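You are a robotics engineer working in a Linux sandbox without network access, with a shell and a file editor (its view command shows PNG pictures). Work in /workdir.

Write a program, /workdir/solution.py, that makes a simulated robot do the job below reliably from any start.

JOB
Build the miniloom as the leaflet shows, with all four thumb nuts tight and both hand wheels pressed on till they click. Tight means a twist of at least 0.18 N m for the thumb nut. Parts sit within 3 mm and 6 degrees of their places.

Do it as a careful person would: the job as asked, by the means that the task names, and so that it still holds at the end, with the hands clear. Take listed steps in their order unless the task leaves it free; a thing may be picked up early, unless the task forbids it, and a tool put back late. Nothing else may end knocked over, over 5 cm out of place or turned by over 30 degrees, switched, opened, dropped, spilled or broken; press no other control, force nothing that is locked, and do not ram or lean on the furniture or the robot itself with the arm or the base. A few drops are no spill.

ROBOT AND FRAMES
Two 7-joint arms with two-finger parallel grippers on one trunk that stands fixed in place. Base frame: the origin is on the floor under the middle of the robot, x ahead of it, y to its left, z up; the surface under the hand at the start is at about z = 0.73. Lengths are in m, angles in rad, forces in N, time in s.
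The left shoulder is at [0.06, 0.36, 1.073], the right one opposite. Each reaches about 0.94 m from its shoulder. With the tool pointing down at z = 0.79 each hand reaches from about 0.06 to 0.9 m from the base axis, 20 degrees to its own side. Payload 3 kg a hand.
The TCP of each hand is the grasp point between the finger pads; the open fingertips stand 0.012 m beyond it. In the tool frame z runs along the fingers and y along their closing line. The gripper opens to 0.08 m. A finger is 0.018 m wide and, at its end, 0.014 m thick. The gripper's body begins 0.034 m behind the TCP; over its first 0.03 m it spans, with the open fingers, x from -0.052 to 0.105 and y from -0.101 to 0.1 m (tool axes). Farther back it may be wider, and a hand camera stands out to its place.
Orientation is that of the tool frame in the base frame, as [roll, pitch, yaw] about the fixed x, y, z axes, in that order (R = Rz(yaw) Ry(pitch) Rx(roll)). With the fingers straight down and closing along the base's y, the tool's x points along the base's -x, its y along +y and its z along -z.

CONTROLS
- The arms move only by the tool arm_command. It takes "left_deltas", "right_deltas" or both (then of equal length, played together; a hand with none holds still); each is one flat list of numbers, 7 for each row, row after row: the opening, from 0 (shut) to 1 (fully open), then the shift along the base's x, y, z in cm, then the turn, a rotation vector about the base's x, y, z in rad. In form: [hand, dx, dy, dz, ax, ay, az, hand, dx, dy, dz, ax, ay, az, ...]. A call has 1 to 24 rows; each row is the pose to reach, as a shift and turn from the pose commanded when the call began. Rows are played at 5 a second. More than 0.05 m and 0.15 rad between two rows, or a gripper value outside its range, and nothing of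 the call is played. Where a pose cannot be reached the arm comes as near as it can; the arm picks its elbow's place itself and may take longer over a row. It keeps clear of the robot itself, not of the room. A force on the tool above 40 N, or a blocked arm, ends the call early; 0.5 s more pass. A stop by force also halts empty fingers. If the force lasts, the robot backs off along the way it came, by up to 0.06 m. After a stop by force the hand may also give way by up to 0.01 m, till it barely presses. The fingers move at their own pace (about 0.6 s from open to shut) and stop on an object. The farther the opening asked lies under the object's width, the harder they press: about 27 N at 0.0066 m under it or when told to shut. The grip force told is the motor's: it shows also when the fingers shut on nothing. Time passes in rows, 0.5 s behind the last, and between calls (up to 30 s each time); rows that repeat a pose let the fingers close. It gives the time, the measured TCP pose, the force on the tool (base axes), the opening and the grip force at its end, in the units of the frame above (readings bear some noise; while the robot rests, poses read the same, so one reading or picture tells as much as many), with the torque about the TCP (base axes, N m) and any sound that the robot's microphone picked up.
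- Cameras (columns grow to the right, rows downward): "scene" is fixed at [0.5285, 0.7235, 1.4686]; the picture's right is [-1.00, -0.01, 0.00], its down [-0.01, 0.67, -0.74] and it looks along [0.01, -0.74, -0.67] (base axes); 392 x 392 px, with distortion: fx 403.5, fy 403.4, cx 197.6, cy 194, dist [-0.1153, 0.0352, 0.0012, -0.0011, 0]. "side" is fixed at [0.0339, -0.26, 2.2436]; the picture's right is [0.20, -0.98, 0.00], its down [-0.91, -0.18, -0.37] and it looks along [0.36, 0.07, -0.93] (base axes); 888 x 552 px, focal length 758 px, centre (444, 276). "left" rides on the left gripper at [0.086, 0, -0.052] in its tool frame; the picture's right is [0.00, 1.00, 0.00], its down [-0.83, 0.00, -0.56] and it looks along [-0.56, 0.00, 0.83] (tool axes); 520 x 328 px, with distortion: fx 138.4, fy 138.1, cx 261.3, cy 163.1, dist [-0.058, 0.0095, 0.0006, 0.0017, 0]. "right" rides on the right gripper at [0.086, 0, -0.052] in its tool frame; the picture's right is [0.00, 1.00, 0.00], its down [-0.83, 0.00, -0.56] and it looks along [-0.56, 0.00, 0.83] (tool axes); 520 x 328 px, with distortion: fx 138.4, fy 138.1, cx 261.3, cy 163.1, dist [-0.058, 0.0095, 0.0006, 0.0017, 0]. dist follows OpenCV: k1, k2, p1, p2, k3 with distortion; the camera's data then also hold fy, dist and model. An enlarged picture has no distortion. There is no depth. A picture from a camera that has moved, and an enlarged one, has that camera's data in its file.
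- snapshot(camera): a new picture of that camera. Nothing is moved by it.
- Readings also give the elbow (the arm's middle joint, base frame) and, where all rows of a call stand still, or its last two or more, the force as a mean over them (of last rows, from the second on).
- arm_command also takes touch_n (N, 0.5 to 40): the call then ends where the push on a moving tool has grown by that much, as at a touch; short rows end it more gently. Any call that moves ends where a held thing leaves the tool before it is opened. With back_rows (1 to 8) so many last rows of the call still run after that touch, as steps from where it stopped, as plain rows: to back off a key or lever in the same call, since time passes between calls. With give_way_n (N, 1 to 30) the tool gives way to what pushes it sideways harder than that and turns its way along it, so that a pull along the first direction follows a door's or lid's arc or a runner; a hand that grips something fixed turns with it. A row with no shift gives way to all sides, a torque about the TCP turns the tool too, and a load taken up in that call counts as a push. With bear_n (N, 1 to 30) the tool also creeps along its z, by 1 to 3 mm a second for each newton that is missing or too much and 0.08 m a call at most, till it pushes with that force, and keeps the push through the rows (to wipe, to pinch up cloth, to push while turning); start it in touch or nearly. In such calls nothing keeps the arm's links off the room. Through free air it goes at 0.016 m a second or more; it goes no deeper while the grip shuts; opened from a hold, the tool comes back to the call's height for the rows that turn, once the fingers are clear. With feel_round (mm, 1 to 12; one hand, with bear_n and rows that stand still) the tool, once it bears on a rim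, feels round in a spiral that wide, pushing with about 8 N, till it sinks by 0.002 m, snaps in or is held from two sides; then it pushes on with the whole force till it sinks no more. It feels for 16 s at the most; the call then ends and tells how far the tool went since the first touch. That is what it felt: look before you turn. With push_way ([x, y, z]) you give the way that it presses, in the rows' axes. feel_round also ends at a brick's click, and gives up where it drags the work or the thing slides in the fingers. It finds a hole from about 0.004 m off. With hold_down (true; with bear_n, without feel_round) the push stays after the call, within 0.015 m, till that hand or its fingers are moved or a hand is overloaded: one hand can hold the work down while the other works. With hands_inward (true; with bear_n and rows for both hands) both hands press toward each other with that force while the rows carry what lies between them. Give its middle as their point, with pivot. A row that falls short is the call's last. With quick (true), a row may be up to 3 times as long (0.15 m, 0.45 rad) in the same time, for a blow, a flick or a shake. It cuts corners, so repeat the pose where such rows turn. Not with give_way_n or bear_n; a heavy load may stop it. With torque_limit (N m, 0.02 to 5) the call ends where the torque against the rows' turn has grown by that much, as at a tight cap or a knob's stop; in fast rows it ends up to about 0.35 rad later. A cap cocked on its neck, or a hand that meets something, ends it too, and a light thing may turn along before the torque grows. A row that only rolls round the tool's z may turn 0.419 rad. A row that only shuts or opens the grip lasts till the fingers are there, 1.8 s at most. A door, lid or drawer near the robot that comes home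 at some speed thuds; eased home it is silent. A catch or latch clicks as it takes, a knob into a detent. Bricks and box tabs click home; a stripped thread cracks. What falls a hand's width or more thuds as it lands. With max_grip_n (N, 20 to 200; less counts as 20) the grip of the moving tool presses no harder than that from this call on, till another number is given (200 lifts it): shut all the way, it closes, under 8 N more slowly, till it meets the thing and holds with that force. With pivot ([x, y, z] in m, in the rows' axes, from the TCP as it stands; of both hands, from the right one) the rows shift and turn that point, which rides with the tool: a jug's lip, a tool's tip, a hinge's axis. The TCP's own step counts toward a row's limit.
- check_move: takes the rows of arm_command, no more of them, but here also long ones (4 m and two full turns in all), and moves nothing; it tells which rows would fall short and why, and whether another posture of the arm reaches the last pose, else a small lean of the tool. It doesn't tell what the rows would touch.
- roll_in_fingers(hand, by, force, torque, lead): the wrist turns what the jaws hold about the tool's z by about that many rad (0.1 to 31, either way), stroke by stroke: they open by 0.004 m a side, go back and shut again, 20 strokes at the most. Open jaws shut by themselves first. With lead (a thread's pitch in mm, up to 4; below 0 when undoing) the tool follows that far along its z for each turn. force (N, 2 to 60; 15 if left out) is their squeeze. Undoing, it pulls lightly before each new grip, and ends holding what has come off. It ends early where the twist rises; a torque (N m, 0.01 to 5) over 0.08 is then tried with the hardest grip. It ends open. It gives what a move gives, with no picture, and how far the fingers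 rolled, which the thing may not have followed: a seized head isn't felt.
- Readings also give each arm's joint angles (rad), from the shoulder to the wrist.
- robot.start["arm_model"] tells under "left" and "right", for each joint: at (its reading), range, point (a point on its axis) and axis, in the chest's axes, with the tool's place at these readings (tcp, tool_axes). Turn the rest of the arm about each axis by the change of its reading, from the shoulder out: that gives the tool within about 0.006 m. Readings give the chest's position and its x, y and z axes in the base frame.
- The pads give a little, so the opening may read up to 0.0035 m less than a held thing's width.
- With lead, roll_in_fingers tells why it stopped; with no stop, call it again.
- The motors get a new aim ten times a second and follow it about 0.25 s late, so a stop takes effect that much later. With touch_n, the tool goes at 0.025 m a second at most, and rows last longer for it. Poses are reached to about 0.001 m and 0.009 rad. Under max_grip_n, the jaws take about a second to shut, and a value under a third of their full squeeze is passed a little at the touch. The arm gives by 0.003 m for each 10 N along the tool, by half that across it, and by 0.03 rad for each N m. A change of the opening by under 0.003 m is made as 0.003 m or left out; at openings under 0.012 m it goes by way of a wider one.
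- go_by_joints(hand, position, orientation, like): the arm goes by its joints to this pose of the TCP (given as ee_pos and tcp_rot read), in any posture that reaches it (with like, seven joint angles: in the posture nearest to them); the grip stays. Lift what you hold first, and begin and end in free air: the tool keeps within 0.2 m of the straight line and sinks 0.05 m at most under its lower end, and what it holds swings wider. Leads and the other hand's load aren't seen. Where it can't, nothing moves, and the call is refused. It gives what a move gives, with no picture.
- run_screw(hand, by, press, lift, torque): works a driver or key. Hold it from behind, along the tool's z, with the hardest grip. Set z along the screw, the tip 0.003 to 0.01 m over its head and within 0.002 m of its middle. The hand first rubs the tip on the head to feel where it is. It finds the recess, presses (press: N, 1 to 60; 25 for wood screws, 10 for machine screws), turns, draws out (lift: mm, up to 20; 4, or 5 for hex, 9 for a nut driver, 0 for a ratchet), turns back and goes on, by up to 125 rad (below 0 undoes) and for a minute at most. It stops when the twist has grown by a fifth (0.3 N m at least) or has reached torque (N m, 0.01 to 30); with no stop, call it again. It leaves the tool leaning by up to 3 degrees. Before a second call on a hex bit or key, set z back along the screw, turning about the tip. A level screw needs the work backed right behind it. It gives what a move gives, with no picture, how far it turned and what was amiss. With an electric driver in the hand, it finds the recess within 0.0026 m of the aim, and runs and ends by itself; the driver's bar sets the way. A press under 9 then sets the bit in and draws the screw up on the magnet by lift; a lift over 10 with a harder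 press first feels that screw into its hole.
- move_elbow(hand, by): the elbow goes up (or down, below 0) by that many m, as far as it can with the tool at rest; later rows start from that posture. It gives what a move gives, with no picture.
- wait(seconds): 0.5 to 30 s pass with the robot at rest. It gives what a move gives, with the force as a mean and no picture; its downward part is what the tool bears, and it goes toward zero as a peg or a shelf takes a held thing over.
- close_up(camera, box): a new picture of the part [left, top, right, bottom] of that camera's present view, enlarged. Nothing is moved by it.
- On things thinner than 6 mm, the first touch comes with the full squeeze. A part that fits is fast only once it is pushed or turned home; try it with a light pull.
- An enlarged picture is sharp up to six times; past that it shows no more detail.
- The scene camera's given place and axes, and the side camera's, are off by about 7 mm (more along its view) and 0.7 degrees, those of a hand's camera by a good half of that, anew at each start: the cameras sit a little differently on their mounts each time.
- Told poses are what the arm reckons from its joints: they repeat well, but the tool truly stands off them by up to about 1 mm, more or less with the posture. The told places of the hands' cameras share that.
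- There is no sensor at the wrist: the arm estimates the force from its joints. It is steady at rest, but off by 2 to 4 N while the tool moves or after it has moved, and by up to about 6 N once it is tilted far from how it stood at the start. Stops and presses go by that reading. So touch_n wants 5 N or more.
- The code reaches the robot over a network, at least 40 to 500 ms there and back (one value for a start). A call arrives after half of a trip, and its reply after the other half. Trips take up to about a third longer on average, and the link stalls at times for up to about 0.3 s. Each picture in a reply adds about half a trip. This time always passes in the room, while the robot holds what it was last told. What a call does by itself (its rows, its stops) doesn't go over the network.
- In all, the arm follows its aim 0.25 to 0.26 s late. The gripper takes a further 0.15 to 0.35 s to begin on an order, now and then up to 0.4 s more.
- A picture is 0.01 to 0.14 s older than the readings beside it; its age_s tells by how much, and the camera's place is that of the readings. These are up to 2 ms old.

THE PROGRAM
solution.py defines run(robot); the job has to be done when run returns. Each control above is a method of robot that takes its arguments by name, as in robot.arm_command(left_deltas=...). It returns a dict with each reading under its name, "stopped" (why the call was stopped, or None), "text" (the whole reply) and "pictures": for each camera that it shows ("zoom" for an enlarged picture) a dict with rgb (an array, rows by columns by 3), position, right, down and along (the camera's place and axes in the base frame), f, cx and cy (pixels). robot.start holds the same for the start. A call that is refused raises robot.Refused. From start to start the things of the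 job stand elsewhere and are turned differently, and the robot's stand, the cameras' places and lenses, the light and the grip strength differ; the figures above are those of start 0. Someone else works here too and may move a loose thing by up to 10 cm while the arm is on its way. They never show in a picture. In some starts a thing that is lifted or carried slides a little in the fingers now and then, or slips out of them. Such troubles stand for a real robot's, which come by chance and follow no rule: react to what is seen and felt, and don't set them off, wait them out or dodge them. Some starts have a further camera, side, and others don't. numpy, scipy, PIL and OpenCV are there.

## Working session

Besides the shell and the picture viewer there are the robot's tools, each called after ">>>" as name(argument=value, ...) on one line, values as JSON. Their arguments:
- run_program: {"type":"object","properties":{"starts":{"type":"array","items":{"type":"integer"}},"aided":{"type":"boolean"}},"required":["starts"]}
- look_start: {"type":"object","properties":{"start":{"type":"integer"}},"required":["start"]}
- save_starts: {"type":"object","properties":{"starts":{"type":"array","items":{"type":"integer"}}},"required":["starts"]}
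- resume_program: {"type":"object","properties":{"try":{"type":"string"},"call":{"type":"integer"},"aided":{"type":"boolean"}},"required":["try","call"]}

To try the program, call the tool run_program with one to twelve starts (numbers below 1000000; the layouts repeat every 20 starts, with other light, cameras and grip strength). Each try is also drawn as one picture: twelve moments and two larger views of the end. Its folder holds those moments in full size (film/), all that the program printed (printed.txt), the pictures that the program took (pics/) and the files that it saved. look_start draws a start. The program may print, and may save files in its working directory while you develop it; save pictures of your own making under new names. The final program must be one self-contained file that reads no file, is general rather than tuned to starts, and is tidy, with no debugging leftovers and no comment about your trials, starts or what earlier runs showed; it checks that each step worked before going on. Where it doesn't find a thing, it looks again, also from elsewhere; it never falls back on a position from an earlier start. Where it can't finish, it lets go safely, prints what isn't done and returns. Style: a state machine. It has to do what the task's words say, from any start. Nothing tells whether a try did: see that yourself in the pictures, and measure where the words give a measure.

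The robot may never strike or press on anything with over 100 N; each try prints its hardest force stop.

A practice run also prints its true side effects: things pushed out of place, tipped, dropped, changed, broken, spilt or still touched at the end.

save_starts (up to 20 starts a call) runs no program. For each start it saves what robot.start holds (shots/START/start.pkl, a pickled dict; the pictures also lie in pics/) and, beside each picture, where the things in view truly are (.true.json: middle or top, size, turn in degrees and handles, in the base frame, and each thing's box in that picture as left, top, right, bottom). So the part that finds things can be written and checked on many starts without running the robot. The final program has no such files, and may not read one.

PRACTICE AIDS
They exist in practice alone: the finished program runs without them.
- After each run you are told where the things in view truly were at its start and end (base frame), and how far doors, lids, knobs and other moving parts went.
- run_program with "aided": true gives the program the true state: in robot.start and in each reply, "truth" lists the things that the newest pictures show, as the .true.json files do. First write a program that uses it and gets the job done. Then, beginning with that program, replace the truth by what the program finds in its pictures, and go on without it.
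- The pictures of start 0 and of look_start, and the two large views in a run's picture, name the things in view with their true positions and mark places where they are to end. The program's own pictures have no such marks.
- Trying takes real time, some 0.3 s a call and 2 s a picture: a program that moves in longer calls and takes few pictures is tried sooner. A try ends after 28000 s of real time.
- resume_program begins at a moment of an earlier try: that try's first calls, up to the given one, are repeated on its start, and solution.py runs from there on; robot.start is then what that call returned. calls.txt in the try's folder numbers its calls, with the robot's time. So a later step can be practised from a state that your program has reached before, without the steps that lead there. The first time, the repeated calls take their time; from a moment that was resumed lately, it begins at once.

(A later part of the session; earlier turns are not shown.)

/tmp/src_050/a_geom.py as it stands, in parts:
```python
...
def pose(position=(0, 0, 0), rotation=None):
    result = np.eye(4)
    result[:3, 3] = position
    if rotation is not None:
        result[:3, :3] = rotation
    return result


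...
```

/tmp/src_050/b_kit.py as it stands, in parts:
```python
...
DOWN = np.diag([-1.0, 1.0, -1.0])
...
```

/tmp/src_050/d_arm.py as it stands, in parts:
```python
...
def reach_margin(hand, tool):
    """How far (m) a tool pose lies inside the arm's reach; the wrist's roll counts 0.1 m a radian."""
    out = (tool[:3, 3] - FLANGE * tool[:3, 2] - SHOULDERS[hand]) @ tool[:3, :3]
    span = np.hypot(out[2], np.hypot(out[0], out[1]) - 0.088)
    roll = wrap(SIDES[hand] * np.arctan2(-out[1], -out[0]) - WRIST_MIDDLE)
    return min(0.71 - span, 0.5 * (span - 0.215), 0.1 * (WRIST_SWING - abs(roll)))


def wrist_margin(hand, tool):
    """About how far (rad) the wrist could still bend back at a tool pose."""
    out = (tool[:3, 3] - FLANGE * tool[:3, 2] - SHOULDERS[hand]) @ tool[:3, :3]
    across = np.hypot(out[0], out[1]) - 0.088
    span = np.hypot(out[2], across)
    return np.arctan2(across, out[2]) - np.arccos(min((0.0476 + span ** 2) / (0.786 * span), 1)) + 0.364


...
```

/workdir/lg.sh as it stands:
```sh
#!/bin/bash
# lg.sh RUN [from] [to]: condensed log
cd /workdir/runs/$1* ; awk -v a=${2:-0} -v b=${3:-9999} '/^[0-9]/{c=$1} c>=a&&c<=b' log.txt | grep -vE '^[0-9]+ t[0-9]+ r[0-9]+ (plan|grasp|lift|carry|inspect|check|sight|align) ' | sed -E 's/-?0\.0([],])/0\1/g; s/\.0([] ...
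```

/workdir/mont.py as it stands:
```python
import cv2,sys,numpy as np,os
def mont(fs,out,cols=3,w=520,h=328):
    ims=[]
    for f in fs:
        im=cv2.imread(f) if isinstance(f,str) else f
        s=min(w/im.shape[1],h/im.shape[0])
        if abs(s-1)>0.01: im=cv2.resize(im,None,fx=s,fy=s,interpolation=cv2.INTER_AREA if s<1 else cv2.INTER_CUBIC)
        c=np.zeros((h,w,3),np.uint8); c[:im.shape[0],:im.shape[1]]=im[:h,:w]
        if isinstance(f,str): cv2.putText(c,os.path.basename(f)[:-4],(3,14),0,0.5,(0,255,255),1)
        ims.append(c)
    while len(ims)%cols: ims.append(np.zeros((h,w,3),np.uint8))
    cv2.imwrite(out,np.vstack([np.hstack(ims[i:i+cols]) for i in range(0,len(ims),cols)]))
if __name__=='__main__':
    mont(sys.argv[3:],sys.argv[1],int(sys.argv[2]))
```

```bash
cd /workdir; W=190 ./lg.sh 050_start463 524 900 | grep -vE "   loom|screw|regrip|   held|locate|unbend" | head -110
```

```text
524 t1072 r1508 recover  q [-0.2 -0.4 0.2 3 0.1 0.5 -2]
526 t1076 r1510 search 
   reach: right hand out of reach approached as far as the arm can: row 1
   cand nut False [0.92 0.96 0.92] [289 -378 736] [0 0 1]
   MISSING [] 0
538 t1098 r1524 approach == left nut mid 0 pitch 0 cost 1.8 from [-116 -442 -14] to [106 91 94] 
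   check: left hand would fall short: row 3 (row 3: the arm would meet the other arm; short by 0.046 m and 0.07 rad; another posture of the arm reaches the last pose)
   reach: left hand out of reach approached as far as the arm can: row 1
   check: left hand would fall short: row 4 (row 4: the arm would meet the other arm; short by 0.038 m and 0.0 rad; another posture of the arm reaches the last pose)
546 t1115 r1533 approach == left nut mid 0 pitch 0 cost 2.0 from [-116 -442 -14] to [106 91 94] 
   check: left hand would fall short: row 4 (row 4: the arm would meet the other arm; short by 0.038 m and 0.0 rad; another posture of the arm reaches the last pose)
   check: left hand would fall short: row 4 (row 4: the arm would meet the other arm; short by 0.038 m and 0.0 rad; another posture of the arm reaches the last pose)
552 t1118 r1536 approach == left nut mid 0 pitch 0 cost 2.0 from [-116 -442 -14] to [106 91 94] 
   check: left hand would fall short: row 4 (row 4: the arm would meet the other arm; short by 0.038 m and 0.0 rad; another posture of the arm reaches the last pose)
   check: left hand would fall short: row 4 (row 4: the arm would meet the other arm; short by 0.038 m and 0.0 rad; another posture of the arm reaches the last pose)
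558 t1122 r1539 approach == left nut mid 0 pitch 0 cost 2.0 from [-116 -442 -14] to [106 91 94] 
   check: left hand would fall short: row 4 (row 4: the arm would meet the other arm; short by 0.038 m and 0.0 rad; another posture of the arm reaches the last pose)
   check: left hand would fall short: row 4 (row 4: the arm would meet the other arm; short by 0.038 m and 0.0 rad; another posture of the arm reaches the last pose)
564 t1125 r1541 approach == left nut mid 0 pitch 0 cost 2.0 from [-116 -442 -14] to [106 91 94] 
   check: left hand would fall short: row 4 (row 4: the arm would meet the other arm; short by 0.038 m and 0.0 rad; another posture of the arm reaches the last pose)
   check: left hand would fall short: row 4 (row 4: the arm would meet the other arm; short by 0.038 m and 0.0 rad; another posture of the arm reaches the last pose)
570 t1128 r1544 approach == left nut mid 0 pitch 0 cost 2.0 from [-116 -442 -14] to [106 91 94] 
   check: left hand would fall short: row 4 (row 4: the arm would meet the other arm; short by 0.038 m and 0.0 rad; another posture of the arm reaches the last pose)
   check: left hand would fall short: row 4 (row 4: the arm would meet the other arm; short by 0.037 m and 0.0 rad; another posture of the arm reaches the last pose)
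576 t1132 r1546 approach == left nut mid 0 pitch 0 cost 2.5 from [-116 -442 -14] to [-109 90 94] 
   check: left hand would fall short: row 4 5 6 (row 4: the arm would meet the other arm; short by 0.037 m and 0.0 rad; another posture of the arm reaches the last pose)
   check: left hand would fall short: row 4 5 6 (row 4: the arm would meet the other arm; short by 0.038 m and 0.0 rad; another posture of the arm reaches the last pose)
582 t1135 r1549 approach == left nut mid 0 pitch 0 cost 2.7 from [-116 -442 -14] to [-109 90 94] 
   check: left hand would fall short: row 4 6 7 (row 4: the arm would meet the other arm; short by 0.038 m and 0.0 rad; another posture of the arm reaches the last pose)
   check: left hand would fall short: row 4 6 7 (row 4: the arm would meet the other arm; short by 0.038 m and 0.0 rad; another posture of the arm reaches the last pose)
588 t1138 r1552 approach == left nut mid 0 pitch 0 cost 2.7 from [-116 -442 -14] to [-109 90 94] 
   check: left hand would fall short: row 4 (row 4: the arm would meet the other arm; short by 0.038 m and 0.0 rad; another posture of the arm reaches the last pose)
   check: left hand would fall short: row 4 (row 4: the arm would meet the other arm; short by 0.037 m and 0.0 rad; another posture of the arm reaches the last pose)
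594 t1141 r1554 approach == left nut mid 0 pitch 0 cost 2.7 from [-116 -442 -14] to [-109 90 94] 
   check: left hand would fall short: row 4 5 6 (row 4: the arm would meet the other arm; short by 0.037 m and 0.0 rad; another posture of the arm reaches the last pose)
   check: left hand would fall short: row 4 5 6 (row 4: the arm would meet the other arm; short by 0.038 m and 0.0 rad; another posture of the arm reaches the last pose)
600 t1144 r1557 approach == left nut mid 0 pitch 0 cost 2.7 from [-116 -442 -14] to [-109 90 94] 
   check: left hand would fall short: row 4 5 6 (row 4: the arm would meet the other arm; short by 0.038 m and 0.0 rad; another posture of the arm reaches the last pose)
   check: left hand would fall short: row 4 5 (row 4: the arm would meet the other arm; short by 0.038 m and 0.0 rad; another posture of the arm reaches the last pose)
606 t1148 r1560 approach == left nut mid 0 pitch 0 cost 2.7 from [-116 -442 -14] to [-109 90 94] 
   check: left hand would fall short: row 4 6 (row 4: the arm would meet the other arm; short by 0.038 m and 0.0 rad; another posture of the arm reaches the last pose)
   check: left hand would fall short: row 4 6 (row 4: the arm would meet the other arm; short by 0.038 m and 0.0 rad; another posture of the arm reaches the last pose)
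612 t1151 r1562 approach == left nut mid 0 pitch 0 cost 2.7 from [-116 -442 -14] to [-109 90 94] 
   check: left hand would fall short: row 4 6 7 (row 4: the arm would meet the other arm; short by 0.038 m and 0.0 rad; another posture of the arm reaches the last pose)
   check: left hand would fall short: row 4 6 7 (row 4: the arm would meet the other arm; short by 0.038 m and 0.0 rad; another posture of the arm reaches the last pose)
618 t1154 r1568 approach == left nut mid 0 pitch 0 cost 1.3 from [-116 -442 -14] to [-32 -272 -14] ASIDE
   reach: left hand out of reach approached as far as the arm can: row 1
626 t1166 r1577 approach == left nut mid 0 pitch -0 cost 7.3 from [-116 -444 -14] to [45 -64 330] HANDOVER
   check: left hand would fall short: row 4 (row 4: the arm would meet the other arm; short by 0.094 m and 0.0 rad; another posture of the arm reaches the last pose)
   reach: left hand out of reach approached as far as the arm can: row 1
   reach: left hand out of reach approached as far as the arm can: row 1
   check: left hand would fall short: row 4 (row 4: the arm would meet the other arm; short by 0.094 m and 0.0 rad; another posture of the arm reaches the last pose)
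634 t1177 r1585 approach == left nut mid 0 pitch -0 cost 7.3 from [-116 -444 -14] to [45 -64 330] HANDOVER
   check: left hand would fall short: row 4 (row 4: the arm would meet the other arm; short by 0.106 m and 0.0 rad; another posture of the arm reaches the last pose)
   check: left hand would fall short: row 4 (row 4: the arm would meet the other arm; short by 0.106 m and 0.0 rad; another posture of the arm reaches the last pose)
640 t1182 r1590 approach == left nut mid 0 pitch -0 cost 7.3 from [-116 -444 -14] to [45 -64 330] HANDOVER
   check: left hand would fall short: row 4 (row 4: the arm would meet the other arm; short by 0.089 m and 0.0 rad; another posture of the arm reaches the last pose)
   check: left hand would fall short: row 4 (row 4: the arm would meet the other arm; short by 0.093 m and 0.0 rad; another posture of the arm reaches the last pose)
646 t1187 r1594 approach == left nut mid 0 pitch -0 cost 7.3 from [-116 -444 -14] to [45 -64 330] HANDOVER
   check: left hand would fall short: row 4 (row 4: the arm would meet the other arm; short by 0.106 m and 0.0 rad; another posture of the arm reaches the last pose)
   check: left hand would fall short: row 4 (row 4: the arm would meet the other arm; short by 0.104 m and 0.0 rad; another posture of the arm reaches the last pose)
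652 t1192 r1599 approach == left nut mid 0 pitch -0 cost 7.5 from [-116 -444 -14] to [45 -64 330] HANDOVER
   check: left hand would fall short: row 4 (row 4: the arm would meet the other arm; short by 0.114 m and 0.0 rad; another posture of the arm reaches the last pose)
   check: left hand would fall short: row 4 (row 4: the arm would meet the other arm; short by 0.114 m and 0.0 rad; another posture of the arm reaches the last pose)
658 t1197 r1605 approach == left nut mid 0 pitch -0 cost 7.5 from [-116 -444 -14] to [45 -64 330] HANDOVER
   check: left hand would fall short: row 4 (row 4: the arm would meet the other arm; short by 0.106 m and 0.0 rad; another posture of the arm reaches the last pose)
   check: left hand would fall short: row 4 (row 4: the arm would meet the other arm; short by 0.108 m and 0.0 rad; another posture of the arm reaches the last pose)
664 t1203 r1610 approach == left nut mid 0 pitch -0 cost 7.5 from [-116 -444 -14] to [45 -64 330] HANDOVER
   check: left hand would fall short: row 4 (row 4: the arm would meet the other arm; short by 0.114 m and 0.0 rad; another posture of the arm reaches the last pose)
   check: left hand would fall short: row 4 (row 4: the arm would meet the other arm; short by 0.114 m and 0.0 rad; another posture of the arm reaches the last pose)
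670 t1208 r1615 approach == left nut mid 0 pitch -0 cost 7.5 from [-116 -444 -14] to [45 -64 330] HANDOVER
   check: left hand would fall short: row 4 (row 4: the arm would meet the other arm; short by 0.117 m and 0.0 rad; another posture of the arm reaches the last pose)
   check: left hand would fall short: row 4 (row 4: the arm would meet the other arm; short by 0.121 m and 0.0 rad; another posture of the arm reaches the last pose)
676 t1213 r1620 approach == left nut mid 0 pitch -0 cost 7.5 from [-116 -444 -14] to [45 -64 330] HANDOVER
   check: left hand would fall short: row 4 (row 4: the arm would meet the other arm; short by 0.124 m and 0.0 rad; another posture of the arm reaches the last pose)
   check: left hand would fall short: row 4 (row 4: the arm would meet the other arm; short by 0.116 m and 0.0 rad; another posture of the arm reaches the last pose)
682 t1219 r1626 approach == left nut mid 0 pitch -0 cost 7.5 from [-116 -444 -14] to [45 -64 330] HANDOVER
   check: left hand would fall short: row 4 (row 4: the arm would meet the other arm; short by 0.103 m and 0.0 rad; another posture of the arm reaches the last pose)
   check: left hand would fall short: row 4 (row 4: the arm would meet the other arm; short by 0.105 m and 0.0 rad; another posture of the arm reaches the last pose)
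688 t1224 r1632 approach == left nut mid -0 pitch 0 cost 7.5 from [-116 -444 -14] to [45 -64 330] HANDOVER
   check: left hand would fall short: row 6 7 (row 6: the arm would meet the other arm; short by 0.104 m and 0.0 rad; another posture of the arm reaches the last pose)
   reach: left hand out of reach approached as far as the arm can: row 1
   check: left hand would fall short: row 2 (row 2: the arm would meet the other arm; short by 0.012 m and 0.0 rad; another posture of the arm reaches the last pose)
696 t1238 r1642 approach == left nut mid -1 pitch 18 cost 7.8 from [-116 -444 -14] to [45 -65 332] HANDOVER
   check: left hand would fall short: row 5 (row 5: the arm would meet the other arm; short by 0.012 m and 0.209 rad; another posture of the arm reaches the last pose)
   check: left hand would fall short: row 2 (row 2: the arm would meet the other arm; short by 0.012 m and 0.0 rad; another posture of the arm reaches the last pose)
702 t1252 r1652 approach == right nut mid -0 pitch -36 cost 8.4 from [-116 -444 -14] to [44 -62 327] HANDOVER
   reach: left hand out of reach approached as far as the arm can: row 1
711 t1270 r1664 approach == left nut mid 0 pitch 0 cost 2.7 from [-116 -443 -14] to [106 91 94] 
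   check: left hand would fall short: row 3 (row 3: the arm would meet the other arm; short by 0.057 m and 0.087 rad; another posture of the arm reaches the last pose)
   reach: left hand out of reach approached as far as the arm can: row 1
   check: left hand would fall short: row 4 (row 4: the arm would meet the other arm; short by 0.038 m and 0.0 rad; another posture of the arm reaches the last pose)
720 t1286 r1673 approach == left nut mid 0 pitch 0 cost 2.7 from [-116 -443 -14] to [106 91 94] 
   check: left hand would fall short: row 4 (row 4: the arm would meet the other arm; short by 0.038 m and 0.0 rad; another posture of the arm reaches the last pose)
   check: left hand would fall short: row 4 (row 4: the arm would meet the other arm; short by 0.038 m and 0.0 rad; another posture of the arm reaches the last pose)
726 t1289 r1676 approach == left nut mid 0 pitch 0 cost 2.7 from [-116 -443 -14] to [106 91 94] 
   check: left hand would fall short: row 4 (row 4: the arm would meet the other arm; short by 0.038 m and 0.0 rad; another posture of the arm reaches the last pose)
   check: left hand would fall short: row 4 (row 4: the arm would meet the other arm; short by 0.038 m and 0.0 rad; another posture of the arm reaches the last pose)
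732 t1292 r1679 approach == left nut mid 0 pitch 0 cost 2.7 from [-116 -443 -14] to [106 91 94] 
   check: left hand would fall short: row 4 (row 4: the arm would meet the other arm; short by 0.038 m and 0.0 rad; another posture of the arm reaches the last pose)
   check: left hand would fall short: row 4 (row 4: the arm would meet the other arm; short by 0.038 m and 0.0 rad; another posture of the arm reaches the last pose)
738 t1296 r1682 approach == left nut mid 0 pitch 0 cost 2.7 from [-116 -443 -14] to [106 91 94] 
   check: left hand would fall short: row 4 (row 4: the arm would meet the other arm; short by 0.038 m and 0.0 rad; another posture of the arm reaches the last pose)
   check: left hand would fall short: row 2 (row 2: the arm would meet the other arm; short by 0.01 m and 0.0 rad; another posture of the arm reaches the last pose)
743 t1300 r1685 approach == left nut mid 0 pitch 0 cost 2.9 from [-116 -443 -14] to [106 91 94] 
   check: left hand would fall short: row 5 (row 5: the arm would meet the other arm; short by 0.038 m and 0.0 rad; another posture of the arm reaches the last pose)
   check: left hand would fall short: row 4 (row 4: the arm would meet the other arm; short by 0.038 m and 0.0 rad; another posture of the arm reaches the last pose)
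749 t1305 r1689 approach == left nut mid 0 pitch 0 cost 2.9 from [-116 -443 -14] to [106 91 94] 
   check: left hand would fall short: row 4 (row 4: the arm would meet the other arm; short by 0.038 m and 0.0 rad; another posture of the arm reaches the last pose)
   check: left hand would fall short: row 4 (row 4: the arm would meet the other arm; short by 0.038 m and 0.0 rad; another posture of the arm reaches the last pose)
```

```bash
cd /workdir; W=150 ./lg.sh 050_start463 750 1130 | grep -E "approach|recover|search|survey|release|lay_down|hand_over" | awk '{k=$4" "$5" "$6" "$7" "$NF} k!=p{print} {p=k}' | head -40; grep -c " plan " runs/050_start*/log.txt | tr '\n' ' '; grep -l "meet the other arm" runs/0[3-5]*/log.txt | while read f; do echo -n "$(basename $(dirname $f)):$(grep -c 'meet the other arm' $f) "; done; python3 - <<'E'
from dev import *
for p in ((.42,-.56,1.14),(.42,-.56,1.3),(.5,-.56,1.3),(.55,-.56,1.25)):
    t=pose(p,DOWN); print(p,round(reach_margin('right',t),3),round(wrist_margin('right',t),2))
E
```

```text
755 t1309 r1692 approach == left nut mid 0 pitch 0 cost 3.1 from [-116 -443 -14] to [106 91 94] 
791 t1337 r1718 approach == left nut mid 0 pitch 0 cost 1.7 from [-116 -443 -14] to [-32 -272 -14] ASIDE
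   reach: left hand out of reach approached as far as the arm can: row 1
808 t1362 r1741 approach == right nut mid -0 pitch -36 cost 8.8 from [-116 -443 -14] to [44 -62 327] HANDOVER
   reach: left hand out of reach approached as far as the arm can: row 1
   reach: left hand out of reach approached as far as the arm can: row 2 (row 2: the arm would meet the other arm; short by 0.037 m and 0.0 rad)
810 t1371 r1745 recover  q [0.7 1.5 1.4 1 -1.4 1.5 -0.1]
   reach: left hand out of reach approached as far as the arm can: row 1 (row 1: the arm would meet the other arm; short by 0.015 m and 0.0 rad)
   reach: left hand out of reach approached as far as the arm can: row 1
814 t1380 r1753 approach == right nut mid -0 pitch -36 cost 8.8 from [-116 -443 -14] to [44 -62 327] HANDOVER
   reach: left hand out of reach approached as far as the arm can: row 1
824 t1401 r1770 approach == left nut mid 0 pitch 0 cost 2.0 from [-116 -443 -14] to [-32 -272 -14] ASIDE
   reach: left hand out of reach approached as far as the arm can: row 1
838 t1428 r1789 approach == left nut mid -0 pitch 0 cost 6.9 from [-116 -443 -14] to [45 -64 330] HANDOVER
   reach: left hand out of reach approached as far as the arm can: row 1
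   reach: left hand out of reach approached as far as the arm can: row 1 (row 1: the arm would meet the other arm; short by 0.012 m and 0.0 rad)
843 t1438 r1794 recover  q [0.7 1.4 1.1 1 -1.2 1.3 -0.2]
   reach: left hand out of reach approached as far as the arm can: row 1 (row 1: the arm would meet the other arm; short by 0.011 m and 0.0 rad)
   reach: left hand out of reach approached as far as the arm can: row 1
847 t1448 r1803 approach == left nut mid -0 pitch 0 cost 6.9 from [-116 -443 -14] to [45 -64 330] HANDOVER
   reach: left hand out of reach approached as far as the arm can: row 1
855 t1459 r1813 approach == left nut mid -0 pitch 0 cost 7.4 from [-116 -443 -14] to [45 -64 330] HANDOVER
867 t1482 r1834 approach == right nut mid -0 pitch -36 cost 8.9 from [-116 -443 -14] to [44 -62 327] HANDOVER
   reach: left hand out of reach approached as far as the arm can: row 1
876 t1502 r1846 approach == left nut mid 0 pitch 0 cost 2.7 from [-116 -443 -14] to [-109 90 94] 
889 t1521 r1863 approach == left nut mid -0 pitch -15 cost 2.4 from [-116 -443 -14] to [-32 -272 -14] ASIDE
893 t1531 r1873 approach == right nut mid 0 pitch -30 cost 3.3 from [-116 -443 -14] to [-32 -272 -14] ASIDE
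   reach: left hand out of reach approached as far as the arm can: row 1
902 t1552 r1889 approach == right nut mid -0 pitch -36 cost 8.9 from [-116 -442 -14] to [44 -62 327] HANDOVER
909 t1567 r1903 approach == right nut mid 0 pitch -30 cost 3.3 from [-116 -443 -14] to [-32 -272 -14] ASIDE
916 t1584 r1916 approach == right nut mid -0 pitch -36 cost 9.0 from [-116 -441 -14] to [44 -62 327] HANDOVER
923 t1599 r1931 approach == right nut mid 0 pitch -30 cost 3.3 from [-116 -442 -14] to [-32 -272 -14] ASIDE
931 t1617 r1945 approach == right nut mid -0 pitch -36 cost 9.4 from [-116 -442 -14] to [44 -62 327] HANDOVER
938 t1632 r1959 approach == right nut mid -0 pitch 30 cost 3.4 from [-116 -443 -14] to [-32 -272 -14] ASIDE
952 t1662 r1979 release short -0.5 err [0.3 0.5 0 0 2.5 0.7] F [0.5 1.5 1.1] w 24.8 h 0.3 proofs 2 roll 1.1 gf 40.8
955 t1667 r1984 approach == right nut mid 0 pitch 0 cost 1.1 from [-32 -272 -14] to [-109 90 94] 
962 t1677 r1995 approach == left nut mid -0 pitch 0 cost 6.3 from [-31 -271 -14] to [45 -64 330] HANDOVER
977 t1718 r2023 hand_over short -0.2 err [-0.2 -0.3 0 5.1 -0.4 0.5] F [-3.6 3.5 -1.7] w 25.0
1061 t1901 r2351 release short 0.5 err [-0.3 -2.4 0 10.9 -1.7 40.8] F [-0.2 0.6 0.5] w 37.0 h 0.9 proofs 2 roll 0.4 gf 0.1
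1064 t1905 r2354 approach == right heddle mid -25 pitch 0 cost 0.5 from [24 -403 65] to [60 -403 65] ASIDE
runs/050_start460/log.txt:23 runs/050_start463/log.txt:94 runs/050_start467/log.txt:30 runs/050_start470/log.txt:22 runs/050_start471/log.txt:23 runs/050_start472/log.txt:24 runs/050_start474/log.txt:24 runs/050_start475/log.txt:26 runs/050_start476/log.txt:24 runs/050_start477/log.txt:24 runs/050_start478/log.txt:24 runs/050_start479/log.txt:26 033_start103:3 033_start107:7 033_start115:4 034_start123:9 034_start127:2 034_start147:1 036_start163:10 036_start183:4 043_start303:5 050_start463:99 (0.42, -0.56, 1.14) 0.105 1.82
(0.42, -0.56, 1.3) 0.163 2.22
(0.5, -0.56, 1.3) 0.123 2.21
(0.55, -0.56, 1.25) 0.125 2.09
```

```bash
cd /workdir && ls && grep -n "PARKED\|MOST_PLANS" -r src | head -30 && diff -r src /tmp/src_050 && wc -l solution.py && cat res.sh build.sh
```

```text
__pycache__
build.sh
cm.py
dev.py
ed.py
f.sh
ins.py
lay.py
lg.sh
lib0.py
lint.py
m2.py
meas.py
mont.py
mounts0.pkl
par.sh
pics
plain.py
res.sh
runs
shots
solution.py
src
start0
t_cal.py
t_col.py
t_det.py
t_drop.py
t_fall.py
t_fall2.py
t_find.py
t_flat.py
t_plan.py
t_reg.py
t_surv.py
t_why.py
tp.sh
tr.py
x_a0.py
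x_calt.py
x_dev.py
x_drop.py
x_survey.py
x_t.py
src/h_build.py:14:MOST_MISHAPS, MOST_PLANS = 25, 120
src/h_build.py:77:        if length(arm.pose[:3, 3] - PARKED[arm.hand][:3, 3]) > 0.03:
src/h_build.py:78:            self.travel(arm, PARKED[arm.hand])
src/h_build.py:322:        if kind is None or self.plans > MOST_PLANS:
src/d_arm.py:7:PARKED = {'left': pose((0.32, 0.70, 1.12), DOWN), 'right': pose((0.42, -0.56, 1.14), DOWN)}
2309 solution.py
#!/bin/bash
# res.sh RUNDIR CALL [extra files]: build a solution that resumes from a saved state
cd /workdir; python3 -c "
import zlib,base64,sys
print('RESUME=(%d,%r)'%(int('$2'),base64.b64encode(zlib.compress(open('runs/$1/s%03d.pkl'%int('$2'),'rb').read())).decode()))" > /tmp/res.py; shift; shift; ./build.sh x_dev.py /tmp/res.py "$@"
#!/bin/bash
cd /workdir; cat src/*.py "$@" > solution.py; python3 -m py_compile solution.py
```

```bash
cd /workdir && cat src/d_arm.py
```

```text
# ---------------------------------------------------------------- the arms

SHOULDERS = {'left': np.array([0.06, 0.36, 1.073]), 'right': np.array([0.06, -0.36, 1.073])}
SIDES = {'left': 1, 'right': -1}
PARKED = {'left': pose((0.32, 0.70, 1.12), DOWN), 'right': pose((0.42, -0.56, 1.14), DOWN)}
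WRIST_MIDDLE, WRIST_SWING = -0.785, 2.7
FLANGE = 0.207


def reach_margin(hand, tool):
    """How far (m) a tool pose lies inside the arm's reach; the wrist's roll counts 0.1 m a radian."""
    out = (tool[:3, 3] - FLANGE * tool[:3, 2] - SHOULDERS[hand]) @ tool[:3, :3]
    span = np.hypot(out[2], np.hypot(out[0], out[1]) - 0.088)
    roll = wrap(SIDES[hand] * np.arctan2(-out[1], -out[0]) - WRIST_MIDDLE)
    return min(0.71 - span, 0.5 * (span - 0.215), 0.1 * (WRIST_SWING - abs(roll)))


def wrist_margin(hand, tool):
    """About how far (rad) the wrist could still bend back at a tool pose."""
    out = (tool[:3, 3] - FLANGE * tool[:3, 2] - SHOULDERS[hand]) @ tool[:3, :3]
    across = np.hypot(out[0], out[1]) - 0.088
    span = np.hypot(out[2], across)
    return np.arctan2(across, out[2]) - np.arccos(min((0.0476 + span ** 2) / (0.786 * span), 1)) + 0.364


def eased(hand, tool):
    """The tool pose, or one a little farther out if it is too near to the shoulder."""
    away = unit((carry(tool, -FLANGE * Z) - SHOULDERS[hand]) * (1, 1, 0))
    return shifted(tool, away * max((0, 0.015, 0.03), key=lambda far: min(
        reach_margin(hand, shifted(tool, far * away)), 0) - 0.1 * far))


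def lean_and_yaw(hand, tool):
    """Splits a tool pose into a lean and a yaw, the yaw counted the way the wrist can go."""
    along = tool[:3, 2]
    lean = unit(np.cross(-Z, along)) * np.arccos(np.clip(-along[2], -1, 1))
    level = turn(-lean) @ tool[:3, :3] @ DOWN
    out = tool[:3, 3] - FLANGE * along - SHOULDERS[hand]
    middle = np.arctan2(out[1], out[0]) + SIDES[hand] * WRIST_MIDDLE
    return lean, middle + wrap(np.arctan2(level[1, 0], level[0, 0]) - middle)


def between(hand, first, second, stride, swing=0.13):
    """Poses from the first (left out) to the second in even steps."""
    (lean0, yaw0), (lean1, yaw1) = lean_and_yaw(hand, first), lean_and_yaw(hand, second)
    if abs(wrap(yaw1 - yaw0)) < 0.1 and length(second[:2, 3] - first[:2, 3]) < 0.05:
        yaw1 = yaw0 + wrap(yaw1 - yaw0)
    shift = second[:3, 3] - first[:3, 3]
    count = int(np.ceil(max(length(shift) / stride, np.hypot(length(lean1 - lean0), yaw1 - yaw0) / swing, 1e-3)))
    return [pose(first[:3, 3] + share * shift,
                 turn(lean0 + share * (lean1 - lean0)) @ turn(Z * (yaw0 + share * (yaw1 - yaw0))) @ DOWN)
            for share in np.arange(1, count + 1) / count]


def through(hand, corners, stride, swing=0.13, dwell=0):
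    """Even steps through the corners (the first left out), repeating each corner `dwell` times."""
    return [step for first, second in zip(corners, corners[1:])
            for step in between(hand, first, second, stride, swing) + [second] * dwell]


class Arm:
    """One arm with its gripper and camera. Moves count from the measured pose, which evens out sag."""

    def __init__(self, robot, hand):
        self.robot, self.hand = robot, hand
        self.opening, self.mount, self.sounds = FULL_OPENING, np.eye(4), ''
        self.read(robot.start)
        self.lens = View(robot.start['pictures'][hand])
        self.lens_tool = self.pose

    def read(self, reply):
        """Takes in a reply and returns why its call was stopped, or None."""
        self.sounds += ' '.join(line for line in reply['text'].splitlines() if line.startswith('heard'))
        self.joints = np.array(reply[self.hand + '_joint angles'])
        self.roll = SIDES[self.hand] * (WRIST_MIDDLE - self.joints[6])
        self.pose = pose(reply[self.hand + '_ee_pos'],
                         Rotation.from_euler('xyz', reply[self.hand + '_tcp_rot']).as_matrix())
        self.width = reply[self.hand + '_grip_width']
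        self.force, self.torque = (np.array(reply[self.hand + name]) for name in ('_force', '_wrist_torque'))
        return reply.get('stopped')

    def rows(self, origin, poses):
        rows, last = [], np.zeros(3)
        for step in (step_between(origin, target) for target in poses):
            last = min((step[3:] + whole * 2 * np.pi * unit(step[3:]) for whole in (0, -1, 1)),
                       key=lambda rotation: length(rotation - last))
            rows += [self.opening / FULL_OPENING, *(100 * step[:3]), *last]
        return {self.hand + '_deltas': [float(value) for value in rows]}

    def play(self, poses, **options):
        """Runs through the poses and returns why it stopped short, or None."""
        origin = self.pose
        for first in range(0, len(poses), 22):
            batch = poses[first:first + 22]
            stopped = self.read(self.robot.arm_command(**self.rows(origin, batch), **options))
            origin = batch[-1]
            if stopped:
                return stopped
            if length(step_between(origin, self.pose) * (1, 1, 1, 0.2, 0.2, 0.2)) > 0.025:
                return 'the arm fell short'
        return None

    def move(self, *corners, stride=0.04, **options):
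        return self.play(through(self.hand, [self.pose, *corners], stride, dwell=1), **options)

    def twist(self, angle, sink=0.0, swing=0.41, **options):
        """Lowers the upright tool by `sink`, then turns it clockwise as seen from above."""
        steps = np.linspace(0, -angle, int(abs(angle) / swing) + 2)
        return self.play([nudged(self.pose, np.r_[-sink * Z, step * Z]) for step in steps], **options)

    @property
    def elbow_out(self):
        return abs(np.sin(self.joints[1]) * np.sin(self.joints[2])) > 0.35

    def raise_elbow(self):
        """Brings the elbow back up if it has swung out to the side."""
        if self.elbow_out:
            with contextlib.suppress(self.robot.Refused):
                self.read(self.robot.move_elbow(hand=self.hand, by=0.4))

    def straighten(self):
        """In free air: untwists the shoulder and the upper arm."""
        self.raise_elbow()
        if abs(self.joints[2]) > 0.4:
            out, like = carry(self.pose, -FLANGE * Z) - SHOULDERS[self.hand], self.joints.copy()
            like[[0, 1, 2, 4]] = -SIDES[self.hand] * np.arctan2(out[1], out[0]), like[1] * np.cos(like[2]), 0, 0
            with contextlib.suppress(self.robot.Refused):
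                self.read(self.robot.go_by_joints(
                    hand=self.hand, position=self.pose[:3, 3].tolist(), like=like.tolist(),
                    orientation=Rotation.from_matrix(self.pose[:3, :3]).as_euler('xyz').tolist()))

    def can_follow(self, corners):
        steps = through(self.hand, [self.pose, *corners], 1.0, 1.2)
        try:
            return 'fall short' not in self.robot.check_move(**self.rows(self.pose, steps[:24]))['text']
        except self.robot.Refused:
            return False

    def grip(self, opening):
        self.opening = min(opening, FULL_OPENING)
        self.play([self.pose] * 4)

    def holds(self, width, or_less=False):
        """Whether the shut fingers stand as far apart as on a thing that many mm wide."""
        return (3 if or_less else width - 4.5) < self.width / MM < width + 2.5 + 3 * or_less

    def window(self, points):
        """The part of the camera's picture that shows the points."""
        pixels = self.lens.project(carry(self.lens_tool @ inverse(self.pose), points))[0]
        size = np.array(self.lens.rgb.shape[1::-1])
        low = np.clip(pixels.min(0) - 12, 0, size - 70)
        return np.r_[low, np.clip(pixels.max(0) + 12, low + 70, size)]

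    def look(self, window):
        picture = self.robot.close_up(camera=self.hand, box=[int(value) for value in window])['pictures']['zoom']
        return View(picture, self.mount, [(fingers(round(self.width / MM)), self.pose), (PALM_BODY, self.pose)])
```

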